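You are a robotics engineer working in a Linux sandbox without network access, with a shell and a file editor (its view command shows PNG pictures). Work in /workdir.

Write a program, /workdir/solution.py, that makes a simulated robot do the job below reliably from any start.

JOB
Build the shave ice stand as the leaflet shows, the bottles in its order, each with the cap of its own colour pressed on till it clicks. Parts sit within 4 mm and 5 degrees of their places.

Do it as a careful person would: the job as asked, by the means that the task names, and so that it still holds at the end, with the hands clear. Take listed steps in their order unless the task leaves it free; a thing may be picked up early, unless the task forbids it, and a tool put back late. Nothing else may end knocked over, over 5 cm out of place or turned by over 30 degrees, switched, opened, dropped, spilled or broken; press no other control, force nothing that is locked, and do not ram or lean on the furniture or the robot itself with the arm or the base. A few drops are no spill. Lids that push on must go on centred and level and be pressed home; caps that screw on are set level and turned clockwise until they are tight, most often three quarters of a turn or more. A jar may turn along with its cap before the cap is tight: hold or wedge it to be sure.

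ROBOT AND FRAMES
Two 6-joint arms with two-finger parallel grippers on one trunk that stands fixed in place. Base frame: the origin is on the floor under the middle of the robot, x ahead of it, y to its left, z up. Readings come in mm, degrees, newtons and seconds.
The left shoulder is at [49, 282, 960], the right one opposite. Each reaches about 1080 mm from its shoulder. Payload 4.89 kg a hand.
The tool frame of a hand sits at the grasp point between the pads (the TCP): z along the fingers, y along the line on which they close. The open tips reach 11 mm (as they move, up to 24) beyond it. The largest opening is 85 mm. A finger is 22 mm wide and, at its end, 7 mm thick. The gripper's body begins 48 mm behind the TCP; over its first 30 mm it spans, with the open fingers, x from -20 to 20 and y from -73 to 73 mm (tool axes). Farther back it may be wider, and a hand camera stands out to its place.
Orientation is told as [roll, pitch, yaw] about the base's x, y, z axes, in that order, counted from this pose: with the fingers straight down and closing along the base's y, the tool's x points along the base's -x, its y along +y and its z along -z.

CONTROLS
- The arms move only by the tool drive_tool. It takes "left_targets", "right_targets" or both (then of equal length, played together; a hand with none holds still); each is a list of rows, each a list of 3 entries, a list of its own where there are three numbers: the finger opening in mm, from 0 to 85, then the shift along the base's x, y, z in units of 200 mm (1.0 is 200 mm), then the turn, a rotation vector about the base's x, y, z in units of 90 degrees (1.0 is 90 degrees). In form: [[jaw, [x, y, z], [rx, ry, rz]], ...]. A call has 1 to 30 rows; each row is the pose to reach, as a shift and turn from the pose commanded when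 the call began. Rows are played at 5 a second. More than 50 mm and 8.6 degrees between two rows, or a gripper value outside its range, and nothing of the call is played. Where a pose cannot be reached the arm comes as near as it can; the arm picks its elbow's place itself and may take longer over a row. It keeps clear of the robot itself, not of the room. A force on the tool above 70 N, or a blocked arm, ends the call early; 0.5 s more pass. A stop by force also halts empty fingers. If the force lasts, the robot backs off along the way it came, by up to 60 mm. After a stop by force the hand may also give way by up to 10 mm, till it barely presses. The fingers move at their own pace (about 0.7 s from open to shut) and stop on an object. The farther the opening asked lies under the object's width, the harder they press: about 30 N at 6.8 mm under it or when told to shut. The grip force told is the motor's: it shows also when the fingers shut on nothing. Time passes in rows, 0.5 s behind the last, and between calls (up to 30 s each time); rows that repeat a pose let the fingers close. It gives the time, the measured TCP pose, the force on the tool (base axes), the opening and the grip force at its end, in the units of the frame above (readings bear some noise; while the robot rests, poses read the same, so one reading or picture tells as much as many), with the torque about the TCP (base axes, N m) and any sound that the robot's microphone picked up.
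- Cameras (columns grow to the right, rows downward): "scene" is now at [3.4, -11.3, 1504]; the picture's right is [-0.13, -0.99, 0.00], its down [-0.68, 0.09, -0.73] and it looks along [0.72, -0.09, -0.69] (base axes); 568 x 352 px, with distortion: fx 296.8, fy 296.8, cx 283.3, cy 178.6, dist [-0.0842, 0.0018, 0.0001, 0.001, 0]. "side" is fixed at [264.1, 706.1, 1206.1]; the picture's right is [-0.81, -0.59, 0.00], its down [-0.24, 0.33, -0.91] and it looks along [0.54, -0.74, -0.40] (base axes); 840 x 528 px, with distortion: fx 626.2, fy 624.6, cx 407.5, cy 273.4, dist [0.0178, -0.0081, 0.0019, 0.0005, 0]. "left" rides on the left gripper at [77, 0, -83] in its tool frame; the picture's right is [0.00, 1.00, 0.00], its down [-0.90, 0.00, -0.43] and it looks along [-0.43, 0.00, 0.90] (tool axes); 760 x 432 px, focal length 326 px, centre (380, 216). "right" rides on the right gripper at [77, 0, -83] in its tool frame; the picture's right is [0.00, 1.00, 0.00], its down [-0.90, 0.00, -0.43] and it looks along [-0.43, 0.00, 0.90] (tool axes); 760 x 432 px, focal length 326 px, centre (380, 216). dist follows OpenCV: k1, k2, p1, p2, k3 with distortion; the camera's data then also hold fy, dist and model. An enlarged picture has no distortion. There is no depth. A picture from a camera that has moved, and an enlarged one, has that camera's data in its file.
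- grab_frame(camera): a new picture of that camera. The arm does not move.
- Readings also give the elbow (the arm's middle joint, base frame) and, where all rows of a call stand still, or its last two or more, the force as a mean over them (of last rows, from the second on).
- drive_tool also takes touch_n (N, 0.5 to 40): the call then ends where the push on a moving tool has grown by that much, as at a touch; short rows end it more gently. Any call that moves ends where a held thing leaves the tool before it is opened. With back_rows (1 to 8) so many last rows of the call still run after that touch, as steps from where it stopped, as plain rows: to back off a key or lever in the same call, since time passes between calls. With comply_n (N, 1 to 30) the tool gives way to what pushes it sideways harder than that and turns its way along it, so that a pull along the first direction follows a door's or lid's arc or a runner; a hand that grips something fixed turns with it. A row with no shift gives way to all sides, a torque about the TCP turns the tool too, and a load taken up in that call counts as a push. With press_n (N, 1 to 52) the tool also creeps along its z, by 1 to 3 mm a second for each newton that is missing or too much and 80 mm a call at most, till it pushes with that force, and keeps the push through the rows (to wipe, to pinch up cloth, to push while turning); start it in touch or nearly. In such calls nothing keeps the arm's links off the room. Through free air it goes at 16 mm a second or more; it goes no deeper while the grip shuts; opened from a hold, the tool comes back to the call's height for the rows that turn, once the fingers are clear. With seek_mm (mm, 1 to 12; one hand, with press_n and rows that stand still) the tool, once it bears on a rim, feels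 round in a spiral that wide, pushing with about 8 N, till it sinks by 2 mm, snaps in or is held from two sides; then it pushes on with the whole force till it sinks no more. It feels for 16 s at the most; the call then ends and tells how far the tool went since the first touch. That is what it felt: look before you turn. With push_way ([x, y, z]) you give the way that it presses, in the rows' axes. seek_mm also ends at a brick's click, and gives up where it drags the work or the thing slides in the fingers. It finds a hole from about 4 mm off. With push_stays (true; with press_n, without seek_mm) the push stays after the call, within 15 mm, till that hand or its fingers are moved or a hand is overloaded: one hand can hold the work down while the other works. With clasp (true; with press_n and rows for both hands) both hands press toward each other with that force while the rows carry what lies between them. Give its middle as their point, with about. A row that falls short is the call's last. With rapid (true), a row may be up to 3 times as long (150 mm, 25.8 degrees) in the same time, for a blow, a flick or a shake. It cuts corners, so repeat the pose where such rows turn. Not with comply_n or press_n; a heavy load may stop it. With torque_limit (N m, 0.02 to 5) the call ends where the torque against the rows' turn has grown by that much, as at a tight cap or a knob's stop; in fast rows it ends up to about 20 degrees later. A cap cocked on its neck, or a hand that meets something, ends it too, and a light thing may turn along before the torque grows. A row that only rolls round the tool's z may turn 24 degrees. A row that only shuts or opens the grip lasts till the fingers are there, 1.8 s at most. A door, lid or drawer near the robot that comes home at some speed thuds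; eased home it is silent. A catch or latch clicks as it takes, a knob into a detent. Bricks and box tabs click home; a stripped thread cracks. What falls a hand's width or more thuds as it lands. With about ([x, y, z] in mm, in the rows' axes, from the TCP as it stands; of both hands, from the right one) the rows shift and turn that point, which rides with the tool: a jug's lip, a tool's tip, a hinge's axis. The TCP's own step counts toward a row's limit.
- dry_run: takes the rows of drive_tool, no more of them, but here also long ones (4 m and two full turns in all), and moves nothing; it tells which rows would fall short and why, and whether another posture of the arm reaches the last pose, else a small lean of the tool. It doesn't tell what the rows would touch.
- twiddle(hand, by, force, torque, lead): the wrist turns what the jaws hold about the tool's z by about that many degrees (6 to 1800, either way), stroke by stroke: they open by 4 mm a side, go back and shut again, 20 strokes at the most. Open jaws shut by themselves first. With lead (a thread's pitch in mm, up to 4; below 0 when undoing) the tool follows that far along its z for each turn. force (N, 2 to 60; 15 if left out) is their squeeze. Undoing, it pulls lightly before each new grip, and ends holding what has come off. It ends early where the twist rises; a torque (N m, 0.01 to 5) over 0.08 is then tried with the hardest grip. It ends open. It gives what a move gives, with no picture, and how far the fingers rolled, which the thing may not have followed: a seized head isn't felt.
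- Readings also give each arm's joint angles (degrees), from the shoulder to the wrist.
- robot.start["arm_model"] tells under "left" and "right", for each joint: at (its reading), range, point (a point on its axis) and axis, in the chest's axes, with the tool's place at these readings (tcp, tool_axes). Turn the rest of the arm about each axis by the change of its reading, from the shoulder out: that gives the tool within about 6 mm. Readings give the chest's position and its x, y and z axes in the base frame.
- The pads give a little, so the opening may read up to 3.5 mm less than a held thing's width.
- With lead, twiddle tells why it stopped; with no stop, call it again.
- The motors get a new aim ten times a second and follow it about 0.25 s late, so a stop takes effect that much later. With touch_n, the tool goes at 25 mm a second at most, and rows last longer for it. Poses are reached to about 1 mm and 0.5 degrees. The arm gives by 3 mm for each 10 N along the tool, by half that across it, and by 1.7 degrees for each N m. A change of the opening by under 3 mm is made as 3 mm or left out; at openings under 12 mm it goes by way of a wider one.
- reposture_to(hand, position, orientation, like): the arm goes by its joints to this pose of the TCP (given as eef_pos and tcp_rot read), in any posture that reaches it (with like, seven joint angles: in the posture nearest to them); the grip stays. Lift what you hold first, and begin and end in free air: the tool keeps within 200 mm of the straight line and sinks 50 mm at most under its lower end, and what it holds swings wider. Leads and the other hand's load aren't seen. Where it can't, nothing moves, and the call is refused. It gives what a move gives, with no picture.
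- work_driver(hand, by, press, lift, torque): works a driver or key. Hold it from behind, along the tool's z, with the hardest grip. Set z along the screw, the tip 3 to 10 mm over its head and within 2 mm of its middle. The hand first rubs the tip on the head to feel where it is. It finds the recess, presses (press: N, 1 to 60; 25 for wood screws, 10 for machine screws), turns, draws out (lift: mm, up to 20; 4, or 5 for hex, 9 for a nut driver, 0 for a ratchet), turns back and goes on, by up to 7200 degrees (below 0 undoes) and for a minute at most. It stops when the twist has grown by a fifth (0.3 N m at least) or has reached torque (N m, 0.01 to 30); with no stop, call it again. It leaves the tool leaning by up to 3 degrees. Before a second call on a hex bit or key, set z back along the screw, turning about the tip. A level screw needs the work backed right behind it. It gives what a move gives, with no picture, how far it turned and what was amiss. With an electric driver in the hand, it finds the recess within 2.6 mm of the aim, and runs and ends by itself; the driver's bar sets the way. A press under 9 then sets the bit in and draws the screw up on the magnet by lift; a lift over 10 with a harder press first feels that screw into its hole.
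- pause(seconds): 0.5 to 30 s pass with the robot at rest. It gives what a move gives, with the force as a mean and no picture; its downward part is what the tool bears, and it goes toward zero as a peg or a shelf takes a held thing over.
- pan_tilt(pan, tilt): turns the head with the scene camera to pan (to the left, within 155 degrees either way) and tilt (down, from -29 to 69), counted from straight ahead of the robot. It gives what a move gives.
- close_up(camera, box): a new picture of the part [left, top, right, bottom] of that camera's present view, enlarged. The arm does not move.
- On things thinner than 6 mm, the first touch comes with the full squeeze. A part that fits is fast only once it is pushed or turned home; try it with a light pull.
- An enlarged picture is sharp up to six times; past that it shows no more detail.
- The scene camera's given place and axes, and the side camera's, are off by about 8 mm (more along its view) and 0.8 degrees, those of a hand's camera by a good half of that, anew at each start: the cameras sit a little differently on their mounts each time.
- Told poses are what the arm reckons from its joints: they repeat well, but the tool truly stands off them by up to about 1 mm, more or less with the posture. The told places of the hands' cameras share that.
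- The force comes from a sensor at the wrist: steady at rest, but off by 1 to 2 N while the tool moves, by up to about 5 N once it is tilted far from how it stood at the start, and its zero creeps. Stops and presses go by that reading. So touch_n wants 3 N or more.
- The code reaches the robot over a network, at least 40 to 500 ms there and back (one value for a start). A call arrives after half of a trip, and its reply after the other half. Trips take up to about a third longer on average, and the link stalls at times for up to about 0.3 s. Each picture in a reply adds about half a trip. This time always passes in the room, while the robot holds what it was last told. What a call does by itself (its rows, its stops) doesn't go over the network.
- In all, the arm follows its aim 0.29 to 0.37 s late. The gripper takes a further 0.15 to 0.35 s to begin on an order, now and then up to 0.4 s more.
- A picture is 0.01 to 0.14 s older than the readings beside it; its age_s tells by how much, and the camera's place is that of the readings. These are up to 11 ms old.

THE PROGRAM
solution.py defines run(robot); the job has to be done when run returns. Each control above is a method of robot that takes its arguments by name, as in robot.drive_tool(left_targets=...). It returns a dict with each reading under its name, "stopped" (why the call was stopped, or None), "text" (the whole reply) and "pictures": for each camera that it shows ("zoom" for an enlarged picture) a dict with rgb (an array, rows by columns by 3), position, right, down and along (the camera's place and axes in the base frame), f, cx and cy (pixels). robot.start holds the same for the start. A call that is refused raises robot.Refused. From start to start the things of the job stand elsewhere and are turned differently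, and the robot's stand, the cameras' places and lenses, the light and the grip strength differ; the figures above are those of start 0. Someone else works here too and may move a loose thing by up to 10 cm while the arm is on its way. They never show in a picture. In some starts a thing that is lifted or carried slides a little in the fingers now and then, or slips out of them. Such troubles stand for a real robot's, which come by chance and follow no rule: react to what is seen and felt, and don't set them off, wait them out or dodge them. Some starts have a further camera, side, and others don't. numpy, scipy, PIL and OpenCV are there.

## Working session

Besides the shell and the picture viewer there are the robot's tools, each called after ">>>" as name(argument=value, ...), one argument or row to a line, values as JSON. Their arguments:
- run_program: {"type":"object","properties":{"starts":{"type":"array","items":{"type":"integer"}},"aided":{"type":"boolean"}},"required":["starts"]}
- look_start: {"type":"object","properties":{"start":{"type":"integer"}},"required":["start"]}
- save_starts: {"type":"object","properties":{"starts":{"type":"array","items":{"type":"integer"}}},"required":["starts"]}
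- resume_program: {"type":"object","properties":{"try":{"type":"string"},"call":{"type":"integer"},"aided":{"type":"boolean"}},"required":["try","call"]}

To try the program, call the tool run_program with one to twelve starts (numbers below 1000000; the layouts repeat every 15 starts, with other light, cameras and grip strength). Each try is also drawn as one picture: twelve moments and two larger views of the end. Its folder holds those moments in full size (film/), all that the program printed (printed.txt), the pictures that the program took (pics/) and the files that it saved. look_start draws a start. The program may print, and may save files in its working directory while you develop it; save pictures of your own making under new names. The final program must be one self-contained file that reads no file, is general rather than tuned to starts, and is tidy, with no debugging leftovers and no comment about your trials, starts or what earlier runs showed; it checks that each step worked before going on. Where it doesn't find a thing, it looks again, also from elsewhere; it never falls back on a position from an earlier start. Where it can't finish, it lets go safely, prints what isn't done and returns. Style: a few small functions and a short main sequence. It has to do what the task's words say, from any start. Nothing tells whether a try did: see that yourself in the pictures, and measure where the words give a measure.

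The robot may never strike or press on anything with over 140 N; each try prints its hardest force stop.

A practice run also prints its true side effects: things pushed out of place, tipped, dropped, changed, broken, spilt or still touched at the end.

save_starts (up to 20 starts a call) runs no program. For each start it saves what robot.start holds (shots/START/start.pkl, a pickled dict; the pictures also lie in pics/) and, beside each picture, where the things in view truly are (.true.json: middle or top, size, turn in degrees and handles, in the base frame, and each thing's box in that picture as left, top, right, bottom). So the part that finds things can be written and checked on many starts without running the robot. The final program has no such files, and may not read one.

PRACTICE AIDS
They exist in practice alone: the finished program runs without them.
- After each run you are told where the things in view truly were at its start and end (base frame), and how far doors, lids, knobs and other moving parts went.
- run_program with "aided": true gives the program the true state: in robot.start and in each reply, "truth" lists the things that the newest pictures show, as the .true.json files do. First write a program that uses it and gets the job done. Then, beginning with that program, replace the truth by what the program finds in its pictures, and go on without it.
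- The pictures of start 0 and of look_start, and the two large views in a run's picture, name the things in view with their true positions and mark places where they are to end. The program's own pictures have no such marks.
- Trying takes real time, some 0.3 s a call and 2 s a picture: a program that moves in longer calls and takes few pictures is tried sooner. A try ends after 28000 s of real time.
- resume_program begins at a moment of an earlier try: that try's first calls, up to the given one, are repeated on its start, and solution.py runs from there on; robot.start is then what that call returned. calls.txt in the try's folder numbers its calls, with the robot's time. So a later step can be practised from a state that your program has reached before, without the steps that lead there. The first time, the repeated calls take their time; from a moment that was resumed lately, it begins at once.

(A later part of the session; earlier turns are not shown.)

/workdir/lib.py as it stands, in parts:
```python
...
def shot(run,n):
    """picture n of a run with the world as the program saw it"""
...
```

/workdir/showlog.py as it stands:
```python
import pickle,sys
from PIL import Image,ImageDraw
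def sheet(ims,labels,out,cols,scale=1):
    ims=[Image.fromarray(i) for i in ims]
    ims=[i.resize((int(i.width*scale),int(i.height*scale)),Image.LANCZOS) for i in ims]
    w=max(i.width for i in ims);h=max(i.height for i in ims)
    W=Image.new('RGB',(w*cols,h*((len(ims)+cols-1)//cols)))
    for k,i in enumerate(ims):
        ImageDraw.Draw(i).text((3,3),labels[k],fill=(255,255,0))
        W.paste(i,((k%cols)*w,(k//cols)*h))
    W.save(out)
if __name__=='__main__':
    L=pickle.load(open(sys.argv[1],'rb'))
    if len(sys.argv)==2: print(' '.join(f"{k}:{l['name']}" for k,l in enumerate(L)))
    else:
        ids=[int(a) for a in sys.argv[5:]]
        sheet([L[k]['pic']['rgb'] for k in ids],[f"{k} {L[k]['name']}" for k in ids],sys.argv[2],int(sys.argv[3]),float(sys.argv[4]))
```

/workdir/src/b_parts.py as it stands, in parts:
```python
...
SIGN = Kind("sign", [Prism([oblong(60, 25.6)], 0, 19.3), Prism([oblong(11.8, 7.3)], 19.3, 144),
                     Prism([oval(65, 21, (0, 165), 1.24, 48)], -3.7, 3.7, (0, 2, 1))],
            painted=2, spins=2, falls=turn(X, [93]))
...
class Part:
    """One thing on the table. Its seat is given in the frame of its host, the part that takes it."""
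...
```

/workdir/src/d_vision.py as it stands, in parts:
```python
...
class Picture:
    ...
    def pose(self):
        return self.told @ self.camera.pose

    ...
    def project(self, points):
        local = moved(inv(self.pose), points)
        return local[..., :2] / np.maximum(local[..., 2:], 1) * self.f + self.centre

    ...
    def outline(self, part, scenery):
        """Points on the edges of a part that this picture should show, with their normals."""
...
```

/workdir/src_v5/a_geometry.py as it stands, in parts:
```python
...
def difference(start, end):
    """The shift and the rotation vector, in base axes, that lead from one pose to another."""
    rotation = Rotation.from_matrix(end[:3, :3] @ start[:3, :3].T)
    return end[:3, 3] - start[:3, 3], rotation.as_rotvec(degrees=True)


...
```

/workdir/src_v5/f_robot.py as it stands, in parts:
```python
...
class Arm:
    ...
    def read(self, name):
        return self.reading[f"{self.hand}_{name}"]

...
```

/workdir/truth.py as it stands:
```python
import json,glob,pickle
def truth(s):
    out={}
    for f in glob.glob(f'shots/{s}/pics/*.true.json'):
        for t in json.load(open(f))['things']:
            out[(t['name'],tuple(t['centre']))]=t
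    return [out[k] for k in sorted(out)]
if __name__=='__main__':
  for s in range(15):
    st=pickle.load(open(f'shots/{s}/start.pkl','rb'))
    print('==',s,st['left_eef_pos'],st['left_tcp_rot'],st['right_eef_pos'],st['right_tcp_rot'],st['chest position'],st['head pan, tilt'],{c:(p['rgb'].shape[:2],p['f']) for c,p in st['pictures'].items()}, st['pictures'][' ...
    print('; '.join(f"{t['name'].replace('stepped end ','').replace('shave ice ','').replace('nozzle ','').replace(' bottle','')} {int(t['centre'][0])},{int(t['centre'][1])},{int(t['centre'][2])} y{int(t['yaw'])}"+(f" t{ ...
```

```bash
cd /workdir && cat lib.py && cat src/d_vision.py
```

```text
import glob,pickle,time,sys
for f in sorted(glob.glob('/workdir/src/[a-x]_*.py')): exec(compile(open(f).read(),f,'exec'))
from showlog import sheet
from truth import truth
np.set_printoptions(precision=2,suppress=True,linewidth=200)
def load(s):
    L=pickle.load(open(glob.glob(f'/workdir/runs/00[56]_start{s+15}/log.pkl')[0],'rb'))
    cams={h:Camera() for h in SIDE}
    return [Picture(l['pic'],cams[l['hand']],l['tool'],l['width']) for l in L],cams
def draw(pics,parts,out,cols=3,scale=.8,crop=None):
    ims=[]
    for p in pics:
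        im=np.uint8(p.rgb);z=1
        if crop:
            c=p.project(crop[0]);w=crop[1]/p.grain(crop[0]);z=190/w
            im=cv2.warpAffine(im,np.c_[np.eye(2)*z,190-c*z],(380,380),flags=cv2.INTER_CUBIC)
        for part in parts:
            for q in p.project(p.outline(part,parts)[0]):
                if crop:q=(q-c)*z+190
                cv2.circle(im,tuple(np.int32(q*16)),12,(255,0,255) if part.colour not in('pink','red') else (0,255,0),-1,cv2.LINE_AA,4)
        ims.append(im)
    sheet(ims,[str(k) for k in range(len(ims))],out,cols,scale)
def yaw(T): return np.degrees(np.arctan2(T[1,0],T[0,0]))
def six(T): return np.r_[difference(np.eye(4),T)]
def calibrated(s):
    pics,cams=load(s);P,C=pickle.load(open(f'/workdir/v/cal{s}.pkl','rb'))
    for c,T in zip(cams.values(),C):c.pose=T
    return pics,cams,[Part(k,c,T) for (k,c),T in zip(((BASE,'teal'),(BOTTLE_RAIL,'tan'),(CUP_RAIL,'brown')),P)]
KINDS={k.name:k for k in (BASE,BLOCK,BOTTLE_RAIL,CUP_RAIL,BOTTLE,CAP,CUP,SIGN,LEAFLET)}
def world(s): return [Part(KINDS[n],c,T) for n,c,T in pickle.load(open(f'/workdir/v/world{s}.pkl','rb'))]
def note(*a): VERBOSE[0] and print(*a)
VERBOSE=[1]
def show(*a): pass
class Dummy: start=None
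def job_of(s):
    job=Job(Dummy());W=world(s)
    for t in job.things:
        w=[p for p in W if p.kind is t.kind and p.colour==t.colour][0];W.remove(w);t.pose=w.pose
    assign_seats(job,range(5));job.ground=cv2.convexHull(np.float32([t.middle[:2] for t in job.things]))
    return job
import json,os
from PIL import Image
def shot(run,n):
    """picture n of a run with the world as the program saw it"""
    d=f'/workdir/runs/{run}';L=pickle.load(open(f'{d}/look{n:03d}.pkl','rb'));parts=[];cam=Camera(L['mount'],L['gains'])
    if os.path.exists(f'{d}/world{n:03d}.pkl'):
        W,cam.pose,cam.gains=pickle.load(open(f'{d}/world{n:03d}.pkl','rb'));parts=[Part(KINDS[k],c,T) for k,c,T,_ in W]
    looks=sorted(int(x[-7:-4]) for x in glob.glob(f'{d}/look*.pkl'));fs=sorted((x for x in glob.glob(f'{d}/pics/*.png') if '/000_' not in x),key=lambda x:int(os.path.basename(x).split('_')[0]))
    f=fs[len(fs)-len(looks)+looks.index(n)]
    pic=Picture({**L['pic'],'rgb':np.array(Image.open(f).convert('RGB'))},cam,L['tool'],L['width']);pic.held=L['held']
    return pic,parts
OFFSET=[0]
def state(run,n):
    job=Job(Dummy());S=pickle.load(open(f'/workdir/runs/{run}/state{n:03d}.pkl','rb'))
    for t,(t.pose,host,t.seat,t.done) in zip(job.things,S['things']): t.host=None if host is None else job.things[host]
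    job.ground=S['ground'];return job


# ---------------------------------------------------------------- pictures

COLOURS = {  # hue, half the range of hues, least and most saturation
    "red": (0, 11, 0.4, 1.1), "orange": (26, 11, 0.58, 1.1), "yellow": (49, 10, 0.54, 1.1), "green": (108, 28, 0.28, 1.1),
    "blue": (219, 14, 0.33, 1.1), "teal": (187, 15, 0.22, 1.1), "pink": (337, 14, 0.2, 0.7), "brown": (18, 10, 0.2, 0.7),
    "tan": (37, 9, 0.22, 0.62), "white": (0, 360, -1, 0.26), "printed": (0, 360, 0.28, 1.1)}
CONTRASTS = np.float32([[0.33, 0.6, 0.3], [0.33, -0.6, 0.3], [0.33, 0, -0.6]])
WORK_AREA = np.array([[520, -800], [1220, 620]])
SURE, LIKELY, DOUBTFUL = 0.55, 0.45, 0.35    # degrees of belief in a pose


def doubt(shifts, turns, pose=np.eye(4)):
    """The stiffness with which a pose is held that may be off by so much along and about the given axes."""
    axes = block_diag(pose[:3, :3], pose[:3, :3])
    return axes @ np.diag(np.r_[shifts, turns] ** -2.0) @ axes.T


ON_A_SURFACE = doubt((20, 20, 0.02), (0.01, 0.01, 20))
ANYHOW = doubt((10, 10, 10), (12, 12, 12))
ON_A_MOUNT = doubt((5, 5, 7), (0.6, 0.6, 0.6))


def ramp(value, width):
    return np.clip(value / width + 0.5, 0, 1)


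def in_work_area(points):
    return ((points[..., :2] > WORK_AREA[0]) & (points[..., :2] < WORK_AREA[1])).all(-1)


@dataclass(eq=False)
class Camera:
    """What is learnt about a hand's camera: how it truly sits on its mount, and its white balance."""
    pose: np.ndarray = field(default_factory=lambda: np.eye(4))
    gains: np.ndarray = None
    pivot = property(lambda self: self.pose)
    carriers = property(lambda self: [self])


class Picture:
    def __init__(self, data, camera, tool, jaw):
        self.told = frame(data["right"], data["down"], data["along"], data["position"])
        self.camera, self.fingers = camera, Part(finger_shape(round(jaw)), pose=tool)
        self.rgb, self.f = np.uint8(data["rgb"]), data["f"]
        self.centre, self.size = np.array([data["cx"], data["cy"]]) - 0.5, np.array(self.rgb.shape[1::-1])
        if camera.gains is None:
            camera.gains = self.balance()
        self.blurred, self.tints = {}, {}
        self.number = data.get("number")  #DEV

    @property
    def pose(self):
        return self.told @ self.camera.pose

    @property
    def eye(self):
        return self.pose[:3, 3]

    def balance(self):
        """Colour gains that make the table neutral."""
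        pixels = np.argwhere(np.ones(self.size // 8)) * 8
        colours = np.float32(self.rgb[pixels[:, 1], pixels[:, 0]])[in_work_area(self.spot(pixels, TABLE))]
        grey = np.median(unit(colours[colours.max(1) > 50]), axis=0)
        return grey.mean() / grey

    def project(self, points):
        local = moved(inv(self.pose), points)
        return local[..., :2] / np.maximum(local[..., 2:], 1) * self.f + self.centre

    def spot(self, pixels, height):
        """The points at this height that the pixels show."""
        rays = level((pixels - self.centre) / self.f, 1) @ self.pose[:3, :3].T
        return self.eye + rays * (height - self.eye[2]) / np.minimum(rays[:, 2:], -1e-6)

    def grain(self, point):
        """Millimetres to a pixel at this point."""
        return np.maximum((point - self.eye) @ self.pose[:3, 2], 1) / self.f

    def across(self, points, ways):
        """Unit normals, in the picture, of edges through the points."""
        return unit(self.project(points + ways) - self.project(points))[..., ::-1] * [1, -1]

    def shows(self, points, scenery):
        pixels = self.project(points)
        seen = ((pixels > 2) & (pixels < self.size - 3)).all(1)
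        for part in [self.fingers] + scenery:
            if seen.any():
                seen[seen] = ~part.hides(points[seen], self.eye)
        return seen

    def sample(self, image, points):
        """The values of a map at the points; 0 outside the picture."""
        pixels = np.int32(self.project(points).clip(-1, self.size) + 1.5)
        return np.pad(image, 1)[pixels[:, 1], pixels[:, 0]]

    def tint(self, colour):
        """How well each pixel fits a colour, from 0 to 1."""
        if colour not in self.tints:
            hue, hues, least, most = COLOURS[colour]
            h, s, v = cv2.split(cv2.cvtColor(cv2.GaussianBlur(self.rgb * self.camera.gains, (0, 0), 0.8), cv2.COLOR_RGB2HSV))
            fits = ramp(hues - abs((h - hue + 180) % 360 - 180), 6) * ramp(s - least, 0.12) * ramp(most - s, 0.12)
            if colour == "white":
                around = cv2.resize(cv2.medianBlur(np.uint8(v[::8, ::8].clip(0, 255)), 17), self.size)
                fits *= ramp(v / (around + 1.0) - 1.22, 0.16)
            self.tints[colour] = np.uint8(255 * fits * ramp(v - 22, 12))
        return self.tints[colour] / np.float32(255)

    def contrast(self, blur):
        """Brightness and two colour differences, in 64ths of a grey level."""
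        if blur not in self.blurred:
            self.blurred[blur] = np.int16(cv2.GaussianBlur(self.rgb @ (64 * CONTRASTS), (0, 0), 0.7 * blur))
        return self.blurred[blur]

    def crossings(self, pixels, normals, step):
        """Where edges cross the normals through the pixels: offsets in pixels, and strengths."""
        offsets, beside = np.arange(-12, 13) * step, np.arange(-2, 3) * step
        grid = (pixels[:, None, None] + normals[:, None, None] * offsets[:, None, None]
                + (normals[:, ::-1] * [1, -1])[:, None, None] * beside[:, None])
        profile = cv2.remap(self.contrast(step), np.float32(grid).reshape(len(pixels), -1, 2), None, cv2.INTER_LINEAR,
                            borderMode=cv2.BORDER_REPLICATE).reshape(len(pixels), 25, 5, 3).mean(2) / 64
        slope = norm(profile[:, 2:] - profile[:, :-2], axis=2)
        before, here, after = slope[:, :-2], slope[:, 1:-1], slope[:, 2:]
        peak = (here > before) & (here >= after)
        where = offsets[2:-2] + peak * step * (before - after) / np.where(peak, 2 * (before - 2 * here + after), 1)
        return where, peak * here ** 2 / (here ** 2 + 36) * np.sqrt(here / 30)

    def outline(self, part, scenery):
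        """Points on the edges of a part that this picture should show, with their normals."""
        spacing = max(3 * self.grain(part.middle), part.kind.radius / 60)
        points, ways = part.kind.edges(moved(inv(part.pose), self.eye), min(spacing, part.kind.radius / 4))
        points, ways = moved(part.pose, points), ways @ part.pose[:3, :3].T
        seen = self.shows(points, [part] + [other for other in scenery if other is not part])
        return points[seen], self.across(points[seen], ways[seen])


# ---------------------------------------------------------------- fitting models to pictures

def edge_terms(picture, points, normals, reach):
    """For model edge points: the way in which a move shows, and the picture's edges near them (mm)."""
    pixels, grain = picture.project(points), picture.grain(points)
    step = int(np.clip(np.ceil(reach / np.median(grain) / 10), 1, 4))
    where, strength = picture.crossings(pixels, normals, step)
    ways = np.c_[normals, -np.sum(normals * (pixels - picture.centre), 1) / picture.f] @ picture.pose[:3, :3].T
    return ways, where * grain[:, None], strength, np.maximum(reach / 2.5, 0.8 * grain)


def levers(points, ways, pivot):
    """How far the points go along their ways for each mm and degree of a twist about the pivot."""
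    return np.c_[ways @ pivot[:3, :3], np.radians(np.cross(points - pivot[:3, 3], ways)) @ pivot[:3, :3]]


def fit(doubts, pictures, scenery, reaches):
    """Moves parts, and cameras on their mounts, till the models' edges lie on those in the pictures.

    The doubts tell by how much each may be off; the reaches how far to look for an edge, round after round.
    """
    slots = {thing: slice(6 * k, 6 * k + 6) for k, thing in enumerate(doubts)}
    stiffness, total = block_diag(*doubts.values()), np.zeros(6 * len(doubts))
    for reach in reaches:
        terms = []
        for part, picture in itertools.product([thing for thing in doubts if isinstance(thing, Part)], pictures):
            points, normals = picture.outline(part, scenery)
            if len(points) > 5:
                ways, *found = edge_terms(picture, points, normals, reach)
                slopes = np.zeros((len(points), len(total)))
                for carrier in set(part.carriers) & set(slots):
                    slopes[:, slots[carrier]] = levers(points, ways, carrier.pivot)
                if picture.camera in slots:
                    slopes[:, slots[picture.camera]] = -levers(points, ways, picture.pose)
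                terms.append([slopes, *found])
        if not terms:
            return
        slopes, offsets, strengths, widths = (np.concatenate(column) for column in zip(*terms))
        change = np.zeros(len(total))
        for narrowing in np.linspace(1, 0.6, 12):
            pull = strengths * np.exp(-0.5 * ((offsets - (slopes @ change)[:, None]) / (narrowing * widths[:, None])) ** 2)
            weights = 0.2 / (pull.sum(1) + 0.15) / (narrowing * widths) ** 2
            change = np.linalg.solve((slopes.T * weights * pull.sum(1)) @ slopes + stiffness,
                                     slopes.T @ (weights * np.sum(pull * offsets, 1)) - stiffness @ total)
        total += change
        moves = {thing: thing.pivot @ twist(change[slot]) @ inv(thing.pivot) for thing, slot in slots.items()}
        for thing in slots:
            for carrier in thing.carriers:
                thing.pose = moves.get(carrier, np.eye(4)) @ thing.pose


def tints_at(points, colour, pictures, scenery):
    """How well the points have the colour, wherever a picture shows them."""
    return np.concatenate([picture.sample(picture.tint(colour), points[picture.shows(points, scenery)]) for picture in pictures])


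def skin_tints(part, pictures, scenery):
    skin = moved(part.pose, part.kind.coloured(part.pose)[:120])
    return tints_at(skin, part.colour, pictures, [part] + [other for other in scenery if other is not part])


def colour_share(part, pictures, scenery):
    """How much of its colour a part shows. On the leaflet's view from above, only a share is in colour."""
    tints = skin_tints(part, pictures, scenery)
    return min((tints.sum() + 5) / (len(tints) + 10) / (0.45 if part.kind is LEAFLET else 1), 1)


def edge_share(parts, pictures, scenery):
    """The share of the parts' edges that the pictures bear out."""
    marks = []
    for part, picture in itertools.product(parts, pictures):
        points, normals = picture.outline(part, scenery)
        if len(points) > 5:
            _, offsets, strengths, widths = edge_terms(picture, points, normals, 1.5)
            marks += list(np.max(np.minimum(3 * strengths, 1) * (abs(offsets) < 1.5 * widths[:, None]), axis=1))
    return np.sum(marks) / (len(marks) + 5)


def belief(part, pictures, scenery):
    """From 0 to 1: how well the pictures bear out that the part is where it is thought to be."""
    return edge_share([part], pictures, scenery) * min(colour_share(part, pictures, scenery) / 0.55, 1)


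# ---------------------------------------------------------------- searching pictures for a part

def evenly(points, count):
    return points[np.linspace(0, len(points) - 1, count).astype(int)]


@lru_cache(maxsize=40)
def stencils(kind, rest, elevation):
    """A kind turned all round on one of its rests, as an eye over the x axis sees it: poses, edges, skin."""
    pose = np.reshape(rest, (4, 4))
    repeats = kind.spins if abs(pose[2, 2]) > 0.99 else 1
    middle = moved(pose, kind.skin.mean(0))
    poses = turn(Z, np.arange(0, 360 / repeats, 360 if repeats > 2 else 5)) @ shift(-middle) @ pose
    eye, found = moved(turn(Y, -elevation), 420 * X), []
    for pose in poses:
        local = moved(inv(pose), eye)
        (points, ways), skin = kind.edges(local, kind.paint.radius / 12), kind.coloured(pose)
        seen = (norm(points - kind.paint.middle, axis=1) < 1.2 * kind.paint.radius) & ~kind.hides(points, local)
        skin = skin[~kind.hides(skin, local)]
        if len(skin) > 15 and seen.any():
            found.append((pose, moved(pose, evenly(points[seen], 90)), evenly(ways[seen], 90) @ pose[:3, :3].T,
                          moved(pose, evenly(skin, 40))))
    return [np.array(column) for column in zip(*found)]


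def evidence(picture, tint, pixel, scale, half):
    """A scaled cut-out about a pixel: eight maps of edges by direction, and one of the colour."""
    warp = np.c_[scale * np.eye(2), pixel - scale * half]
    cut = lambda image, border: cv2.warpAffine(image, warp, (2 * half + 1,) * 2, flags=cv2.WARP_INVERSE_MAP | cv2.INTER_LINEAR,
                                               borderMode=border)
    down, right = np.gradient(cut(picture.contrast(int(np.clip(scale + 0.5, 1, 4))), cv2.BORDER_REPLICATE) / 64, axis=(0, 1))
    power = np.array([np.sum((right * np.cos(a) + down * np.sin(a)) ** 2, -1) for a in np.arange(8) * np.pi / 8])
    edges = (power / (power.max(0) + 1e-6)) ** 4 * power / (power + 70)
    return np.float32([*edges, cut(tint, cv2.BORDER_CONSTANT)])


def best_match(kind, rest, picture, tint, seed):
    """The score and pose of the stencil that fits best about a seed point."""
    ray, scale, half, play = picture.eye - seed, max(kind.paint.radius / picture.grain(seed) / 28, 0.7), 70, 16
    poses, points, ways, skin = stencils(kind, tuple(rest.flat), round(90 - angle_between(ray, Z), -1))
    place, pixel = shift(seed) @ turn(Z, np.degrees(np.arctan2(ray[1], ray[0]))), picture.project(seed)
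    normals = picture.across(moved(place, points), ways @ place[:3, :3].T)
    layers = np.c_[np.int32(np.round(np.arctan2(normals[..., 1], normals[..., 0]) * 8 / np.pi)) % 8, np.full(skin.shape[:2], 8)]
    cells = (picture.project(moved(place, np.concatenate([points, skin], 1))) - pixel) / scale + half - play
    cells = np.int32(np.clip(cells + 0.5, 0, 2 * (half - play)))
    windows = sliding_window_view(evidence(picture, tint, pixel, scale, half), (2 * play + 1,) * 2, (1, 2))
    samples = windows[layers, cells[..., 1], cells[..., 0]]
    scores = samples[:, :90].mean(1) * np.sqrt(samples[:, 90:].mean(1))
    k, row, column = np.unravel_index(scores.argmax(), scores.shape)
    spot = picture.spot(pixel + scale * (np.array([[column, row]]) - play), seed[2])[0]
    return scores.max(), shift(spot - seed) @ place @ poses[k]


def uncovered(picture, things):
    """1 for the pixels that none of the things can cover, else 0."""
    mask = np.ones(picture.size[::-1], np.float32)
    for thing in things:
        for hull in (hull for solid in thing.kind.solids for hull in solid.hulls):
            pixels = picture.project(moved(thing.pose, hull)).clip(-5000, 5000)
            cv2.fillConvexPoly(mask, cv2.convexHull(np.int32(pixels + 0.5)), 0)
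    return cv2.erode(mask, np.ones((3, 3)))


def unexplained(part, picture, scenery):
    """The map of a part's colour, without what known things account for."""
    dull = part.colour in ("white", "brown")
    confusing = [other for other in scenery
                 if other.colour == part.colour or LEAFLET in (part.kind, other.kind) or dull and other.kind is not BASE]
    return picture.tint(part.colour) * uncovered(picture, confusing)


def blobs(tint):
    mask = cv2.morphologyEx(np.uint8(tint > 0.5), cv2.MORPH_OPEN, np.ones((3, 3)))
    _, _, stats, middles = cv2.connectedComponentsWithStats(cv2.morphologyEx(mask, cv2.MORPH_CLOSE, np.ones((5, 5))))
    return middles[1:], stats[1:, cv2.CC_STAT_AREA]


def ranked(part, matches, pictures, scenery):
    """The poses of the best stencil matches, in the order in which all the pictures favour them."""
    matches = sorted(matches, key=lambda match: -match[0])[:25]
    return [pose for _, pose in sorted(matches, key=lambda match: -match[0] * colour_share(part.at(match[1]), pictures, scenery))]


def guesses_on_table(part, pictures, scenery, rests):
    matches = []
    for picture in pictures:
        tint = unexplained(part, picture, scenery)
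        middles, areas = blobs(tint)
        for rest in rests:
            seeds = picture.spot(middles, TABLE + moved(rest, part.kind.skin.mean(0))[2])
            sizes = np.sqrt(areas) * picture.grain(seeds) / part.kind.paint.radius
            likely = np.flatnonzero(in_work_area(seeds) & (sizes > 0.15) & (sizes < 3))
            matches += [best_match(part.kind, rest, picture, tint, seeds[k]) for k in likely[np.argsort(-sizes[likely])][:10]]
    return ranked(part, matches, pictures, scenery)


def printed_points(leaflet, pictures, tints):
    """The points of the leaflet at which most pictures show a colour."""
    sheet = moved(leaflet.pose, np.mgrid[-210:210:2, -1:0, 0:300:2].reshape(3, -1).T)
    shades = np.ma.array([picture.sample(tint, sheet) for picture, tint in zip(pictures, tints)],
                         mask=[~picture.shows(sheet, []) for picture in pictures])
    return sheet[np.ma.median(shades, axis=0).filled(0) > 0.2]


def sights(part, pictures, scenery):
    """For each picture a map: above 0 where the part's colour shows, below 0 where the part plainly is not."""
    leaflets, others = ([other for other in scenery if (other.kind is LEAFLET) == choice] for choice in (True, False))
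    tints = [unexplained(part, picture, others) for picture in pictures]
    inked = [printed_points(leaflet, pictures, tints) for leaflet in leaflets]
    maps = []
    for picture, tint in zip(pictures, tints):
        bare = uncovered(picture, [picture.fingers] + [other for other in others if other.kind is not BASE])
        bare *= 1 - cv2.dilate(tint, np.ones((7, 7)))
        spots = picture.spot(np.indices(picture.size).reshape(2, -1).T, TABLE)
        tint *= np.maximum(in_work_area(spots).reshape(picture.size).T, 1 - uncovered(picture, leaflets))
        for pixel in (pixel for points in inked for pixel in picture.project(points[picture.shows(points, [])])):
            cv2.circle(tint, np.int32(pixel + 0.5), 3, 0, -1)
        maps.append(cv2.GaussianBlur(tint - 0.4 * bare, (0, 0), 1.2))
    return maps


def crossing_sights(pictures, tints, low, high, cell):
    """A grid of points, and how many sights of the colour meet at each."""
    grid = np.moveaxis(np.mgrid[tuple(slice(a, b, cell) for a, b in zip(low, high))], 0, -1)
    total, most = np.zeros((2, *grid.shape[:3]), np.float32)
    for picture, tint in zip(pictures, tints):
        votes = np.array([picture.sample(tint, layer) for layer in grid.reshape(len(grid), -1, 3)]).reshape(total.shape)
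        total, most = total + votes, np.maximum(most, votes)
    return grid, total - most


def swarm(kind, grid, votes, scenery):
    """Random poses that climb to where the part's colour is seen and nothing else is. Best first."""
    random, cell, skin = np.random.default_rng(0), grid[1, 0, 0, 0] - grid[0, 0, 0, 0], kind.skin[:70]
    solid = np.float32([np.clip(-gaps(layer[..., None, :], 0, scenery, 1.0) - 1, 0, 6) for layer in grid])
    weights = np.float64(votes.clip(0) * (solid == 0)).ravel() ** 3 + 1e-12
    poses = shift(random.choice(grid.reshape(-1, 3), 4000, p=weights / weights.sum()))
    poses = poses @ turn(Rotation.random(4000, random).as_rotvec(degrees=True)) @ shift(-random.choice(skin, 4000))
    read = lambda volume, points: map_coordinates(volume, np.moveaxis((points - grid[0, 0, 0]) / cell, -1, 0), order=1, mode="nearest").mean(-1)
    for reach in (2, 1.3, 0.8, 0.5):
        blurred = gaussian_filter(maximum_filter(votes.clip(-1, 1.5), 3 if reach > 1 else 1), reach * 0.5)
        merit = lambda poses: read(blurred, moved(poses, skin)) - read(solid, moved(poses, kind.cloud[:70])) / 3
        scores = merit(poses)
        for _ in range(int(16 / reach)):
            pivots = shift(random.choice(skin, len(poses)))
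            steps = random.normal(size=(len(poses), 6)) * random.random((len(poses), 1)) * reach
            tries = poses @ pivots @ shift(steps[:, :3] * cell) @ turn(steps[:, 3:] * 10) @ inv(pivots)
            gains = merit(tries) - scores
            poses[gains > 0], scores = tries[gains > 0], scores + np.maximum(gains, 0)
        poses = poses[np.argsort(-scores)[:len(poses) // 2]]
    return list(poses)


def guesses_anywhere(part, pictures, scenery):
    """Poses at any height and slant, about the two places where most sights of the part's colour meet."""
    tints, radius, found = sights(part, pictures, scenery), part.kind.radius, []
    grid, votes = crossing_sights(pictures, tints, [*WORK_AREA[0], TABLE + 4], [*WORK_AREA[1], TABLE + 170], 7)
    votes = gaussian_filter(votes.clip(0) ** 2, 1)
    for _ in range(2):
        peak = grid[np.unravel_index(votes.argmax(), votes.shape)]
        if votes.max() > 0.05:
            box = [(peak + way * 2 * radius).clip([0, -1000, TABLE - 10], [1500, 1000, TABLE + 220]) for way in (-1, 1)]
            found.append(swarm(part.kind, *crossing_sights(pictures, tints, *box, np.clip(radius / 20, 2, 6)), scenery))
        votes[norm(grid - peak, axis=-1) < 2 * radius] = 0
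    return found


def alike(kind, a, b, within):
    """Whether two poses put a body in nearly the same space."""
    return abs(kind.distance(moved(inv(a) @ b, kind.cloud[:60]))).max() < within


def clash(a, b):
    """Whether two things would take up the same room."""
    return b.distance(moved(a.pose, a.kind.cloud)).min() < -4.5 or a.kind is b.kind and norm(a.middle - b.middle) < 10


def mirror_images(kind, pose):
    """Poses that are easily mistaken for this one: the base or a block turned end for end."""
    pivots = [shift(moved(pose, kind.middle + y * Y)) for y in {BASE: [0], BLOCK: [0, 35]}.get(kind, [])]
    return [pivot @ turn(Z, 180) @ inv(pivot) @ pose for pivot in pivots]


def best_fit(part, guesses, pictures, scenery, freedom, tries=5):
    """The belief in the best pose that comes of the guesses, and that pose."""
    best, tried = (0.0, None), []
    for guess in guesses:
        if len(tried) >= (0.4 * tries if best[0] > SURE else tries):
            break
        if any(alike(part.kind, guess, other, part.kind.radius / 10) for other in tried):
            continue
        tried.append(guess)
        for probe in map(part.at, [guess] + mirror_images(part.kind, guess)):
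            fit({probe: freedom}, pictures, scenery, np.geomspace(3 + part.kind.radius / 16, 1.5, 4))
            probe.pose = shift(Z * max(TABLE - moved(probe.pose, part.kind.corners)[:, 2].min(), 0)) @ probe.pose
            if not any(clash(probe, other) for other in scenery):
                best = max(best, (belief(probe, pictures, scenery), probe.pose), key=lambda match: match[0])
    return best


def find(part, pictures, scenery, thorough=False):
    """Searches for a part as it usually rests and, if thorough, also fallen over or off the table top."""
    on_table = lambda rests: best_fit(part, guesses_on_table(part, pictures, scenery, rests), pictures, scenery, ON_A_SURFACE)
    found = [on_table(part.kind.rests)]
    if thorough and found[0][0] < 0.75 and part.kind.falls:
        found.append(on_table(part.kind.falls))
    if thorough and max(sure for sure, _ in found) < 0.7 and part.kind not in (BASE, LEAFLET):
        for guesses in guesses_anywhere(part, pictures, scenery):
            sure, pose = best_fit(part, guesses, pictures, scenery, ANYHOW, tries=20)
            found.append((sure - 0.05, pose))
    return max(found, key=lambda match: match[0])
```

```bash
cd /workdir && awk '/^== brown sign/{f=1} f{print}' runs/023_start200/notes.txt | grep -v "^  check" | cut -c1-170 | head -90
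```

```text
== brown sign right 11.8 0.5 seat 50.0 50.0
   378 t=1177/2135 r [ 876.1 -377.5  931.6] F[0.6 0.5 0.2] w24.5/24 g0   
confirm 0.8 [ 0.8  0.2  0.  -0.   0.   0.6]
   pic 379
   380 t=1183/2140 r [ 948.2 -377.1  871.1] F[0.1 0.  0.4] w24.5/24 g0 [6]  
   381 t=1184/2142 r [ 948.2 -377.1  871. ] F[-0.1  0.   0.5] w11.9/4 g24   
   382 t=1186/2145 r [ 949.5 -377.3  898.3] F[ 0.7  0.7 -0.8] w11.9/4 g24   
   383 t=1189/2149 r [931.1 -99.2 952.3] F[0.2 0.1 0.1] w11.9/4 g25   
in hand 0 0.93 [ 5.1 -0.2  0.7  0.1  1.8 -0.1]
   pic 384
   385 t=1192/2153 r [ 930.3 -100.8  921.2] F[0.3 0.6 0.6] w11.9/4 g24   
host 0.88 [-0.1 -0.3  0.   0.   0.  -0. ]
   pic 386
   387 t=1194/2157 r [ 929.2 -100.5  906.5] F[ 0.6  0.2 -0.2] w11.9/4 g24   
   388 t=1196/2161 r [ 929.4 -100.7  893.1] F[0.3 0.7 1.6] w11.9/4 g24 [5]  
   389 t=1198/2165 r [ 929.7 -100.5  893.1] F[0.6 0.4 1.1] w11.9/4 g24 [5] stopped in row 3 (right hand): TOUCH 
short by [0.2 0.2 1.4]
   390 t=1199/2168 r [ 929.7 -100.5  893. ] F[ 0.3  0.1 -0.1] w24.1/24 g0   
   391 t=1201/2173 r [ 857.1 -100.4  954.1] F[-0.1  0.2 -0.7] w24.1/24 g0   
after 0.22 [-0.1  0.3 -1.1] [ 0.6 -0.1 -1. ] 
   pic 392
   393 t=1206/2178 r [ 619.7 -329.7 1109.9] F[ 0.6  0.3 -0.1] w24.1/24 g0   
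   394 t=1208/2180 r [ 619.9 -329.6 1109.8] F[ 0.8 -0.1 -0.1] w84.7/85 g0   
   396 t=1212/2183 r [ 759.7 -420.1 1059.9] F[-0.2  0.4  0.2] w84.7/85 g0   
   398 t=1216/2187 r [ 840.4 -330.  1040.1] F[ 0.6 -0.2  0. ] w84.7/85 g0   
   400 t=1219/2190 r [ 759.7  -60.2 1039.8] F[-0.3  0.1 -0.2] w84.7/85 g0   
   402 t=1224/2195 r [ 760.1   19.7 1020. ] F[-0.5  0.7 -0.2] w84.7/85 g0   
   404 t=1230/2200 r [ 400.2 -559.8 1099.7] F[-0.1 -0.1 -0.6] w84.7/85 g0   
   405 t=1233/2203 l [ 620.3  330.  1109.8] F[ 1.   1.6 -0.1] w38.4/38 g0   
   406 t=1235/2205 l [ 620.2  330.1 1109.9] F[0.9 1.9 0.2] w84.7/85 g0   
   408 t=1238/2208 l [ 759.5  420.1 1059.9] F[0.5 1.2 0.6] w84.7/85 g0   
   410 t=1242/2212 l [ 840.   329.6 1040.2] F[0.2 2.  0.2] w84.7/85 g0   
   412 t=1246/2215 l [ 760.3   59.9 1040.1] F[0.9 2.1 0. ] w84.7/85 g0   
   414 t=1250/2220 l [ 759.9  -19.7 1019.6] F[1.  1.5 0. ] w84.7/85 g0   
  search brown sign 0.77 (array([ 988., -181.,  777.]), array([ 0.4, -0.9, -0.1])) False
   pic 395
   pic 397
   pic 399
   pic 401
   pic 403
   pic 407
   pic 409
   pic 411
   pic 413
   pic 415
== brown sign right 11.8 1.5 seat 41.0 60.0
   416 t=1282/2268 l [ 400.   559.7 1100.6] F[1.4 1.3 0.1] w84.7/85 g0   
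   417 t=1287/2273 r [ 991.7 -255.5  880. ] F[-0.8  0.6  0.1] w23.1/24 g0   
confirm 0.89 [-0.7  0.4 -0.  -0.  -0.   0. ]
   pic 418
   419 t=1293/2278 r [ 997.5 -222.6  790.6] F[-0.8  0.4  0.4] w23.1/24 g0 [6]  
   420 t=1295/2281 r [ 997.5 -222.7  790.5] F[-0.7  0.2  0.8] w11.9/4 g24   
   421 t=1296/2283 r [ 997.3 -222.7  818.1] F[-0.1  0.6 -0.7] w11.9/4 g24   
   422 t=1305/2297 r [ 922.3 -100.   955.9] F[-0.1  0.5 -0.3] w11.9/4 g24   
in hand 0 0.95 [-0.6 -0.4 -0.3  0.1 -0.2 -0.1]
   pic 423
   424 t=1307/2300 r [ 922.7 -100.   920.1] F[1.  0.7 0.2] w11.9/4 g25   
host 0.89 [-0.1  0.2  0.   0.   0.  -0. ]
   pic 425
   426 t=1309/2304 r [ 922.7 -100.4  905.4] F[0.3 0.4 0.2] w11.9/4 g24   
   427 t=1312/2309 r [ 922.2 -100.3  891.5] F[0.1 0.9 3.8] w11.9/4 g24 [5]  
   428 t=1313/2312 r [ 922.7 -100.3  891.5] F[1.1 0.6 1.4] w11.9/4 g24 [5] stopped in row 3 (right hand): TOUCH 
short by [ 0.1 -0.2  1.2]
   429 t=1315/2315 r [ 922.7 -100.3  891.5] F[0.8 0.3 0.7] w24.1/24 g0   
   430 t=1317/2319 r [ 840.  -100.5  938.4] F[0.8 0.3 0.1] w24.1/24 g0   
after 0.61 [ 0.1 -0.  -0.1] [-0.   2.4  0.2] 
   pic 431
   432 t=1322/2324 r [ 619.8 -330.  1110.1] F[ 0.4  0.2 -0.3] w24.1/24 g0   
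   433 t=1324/2326 r [ 620.3 -330.1 1110.4] F[0.6 0.9 0.3] w84.7/85 g0   
   435 t=1328/2329 r [ 759.8 -419.2 1059.9] F[0.4 0.2 0.4] w84.7/85 g0   
   437 t=1331/2333 r [ 840.  -330.5 1040.2] F[0.1 0.6 0.4] w84.7/85 g0   
   439 t=1335/2336 r [ 759.7  -59.8 1039.9] F[0.  0.  0.3] w84.7/85 g0   
   441 t=1339/2341 r [ 760.7   19.5 1020.2] F[-0.5 -0.3  0.1] w84.7/85 g0   
   443 t=1345/2346 r [ 400.  -559.3 1099.6] F[-0.1  0.1 -0.5] w84.7/85 g0   
   444 t=1349/2349 l [ 619.6  329.8 1109. ] F[0.5 1.7 0.4] w84.7/85 g0   
   445 t=1350/2350 l [ 619.5  329.8 1109. ] F[0.5 2.1 0.4] w84.7/85 g0   
   447 t=1354/2354 l [ 760.1  419.8 1060.3] F[1.2 1.  0.5] w84.7/85 g0   
   449 t=1358/2357 l [ 840.3  330.3 1039.8] F[0.7 1.7 0.6] w84.7/85 g0   
   451 t=1361/2361 l [ 759.7   59.7 1040.5] F[1.2 2.2 0.2] w84.7/85 g0   
   453 t=1366/2364 l [ 760.3  -20.2 1019.5] F[0.9 1.2 0.7] w84.7/85 g0   
   pic 434
   pic 436
   pic 438
   pic 440
   pic 442
   pic 446
   pic 448
   pic 450
   pic 452
   pic 454
```

```bash
cd /workdir && cat > t29.py <<'E'
from lib import *
import re
ims=[];lab=[]
for run,n in (('023_start200',384),('023_start200',386),('023_start201',329),('023_start201',331),('023_start201',413),('023_start210',None),('023_start211',None),('023_start209',None)):
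    if n is None:
        t=open(f'runs/{run}/notes.txt').read();t=t[t.rindex('== brown sign'):];n=int(re.search(r'in hand.*\n\s+pic (\d+)',t)[1])
    pic,parts=shot(run,n);im=np.uint8(pic.rgb).copy();z=3
    im=cv2.resize(im[:,310:480],None,fx=z,fy=z,interpolation=cv2.INTER_CUBIC)
    im=np.uint8(255*(im/255)**.7)
    fitted=[p for p in parts if p.kind is SIGN][0];nominal=Part(SIGN,'brown',pic.fingers.pose@pic.held[2])
    others=[p for p in parts if p is not fitted]
    for part,c in ((nominal,(0,255,0)),(fitted,(255,0,255))):
        for q in pic.project(pic.outline(part,others)[0]):cv2.circle(im,tuple(np.int32(((q-[310,0]+.5)*z-.5)*16)),14,c,-1,cv2.LINE_AA,4)
    ims.append(im);lab.append(f'{run} {n}')
    print(run,n,(fitted.pose[:3,3]-nominal.pose[:3,3]),difference(nominal.pose,fitted.pose)[1],pic.eye-pic.fingers.pose[:3,3])
sheet(ims[:4],lab[:4],'v/a.png',4,1)
sheet(ims[4:],lab[4:],'v/b.png',4,1)
E
export OMP_NUM_THREADS=1 OPENBLAS_NUM_THREADS=1; python t29.py
```

```text
023_start200 384 [-2.75 -0.21 -4.4 ] [-0.18  1.79 -0.05] [-113.27    1.71   -2.86]
023_start200 386 [0. 0. 0.] [0. 0. 0.] [-113.38    2.7    -6.43]
023_start201 329 [-1.91 -0.61 -2.36] [-0.03  1.16  0.03] [-115.36   -3.14   -5.41]
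023_start201 331 [0. 0. 0.] [0. 0. 0.] [-114.9    -3.34   -8.02]
023_start201 413 [ 0.38 -0.32 -0.77] [ 0.06 -0.23 -0.03] [-115.19   -4.34   -6.12]
023_start210 328 [ 0.14 -0.74 -0.66] [-0.13 -0.23  0.13] [-110.63   -0.47   -5.45]
023_start211 334 [ 0.99 -1.1  -0.67] [ 0.05 -0.58  0.08] [-111.95   -1.75   -8.19]
023_start209 344 [-0.32 -0.32 -0.29] [ 0.09 -0.1  -0.07] [-118.12   10.35   -1.87]
```

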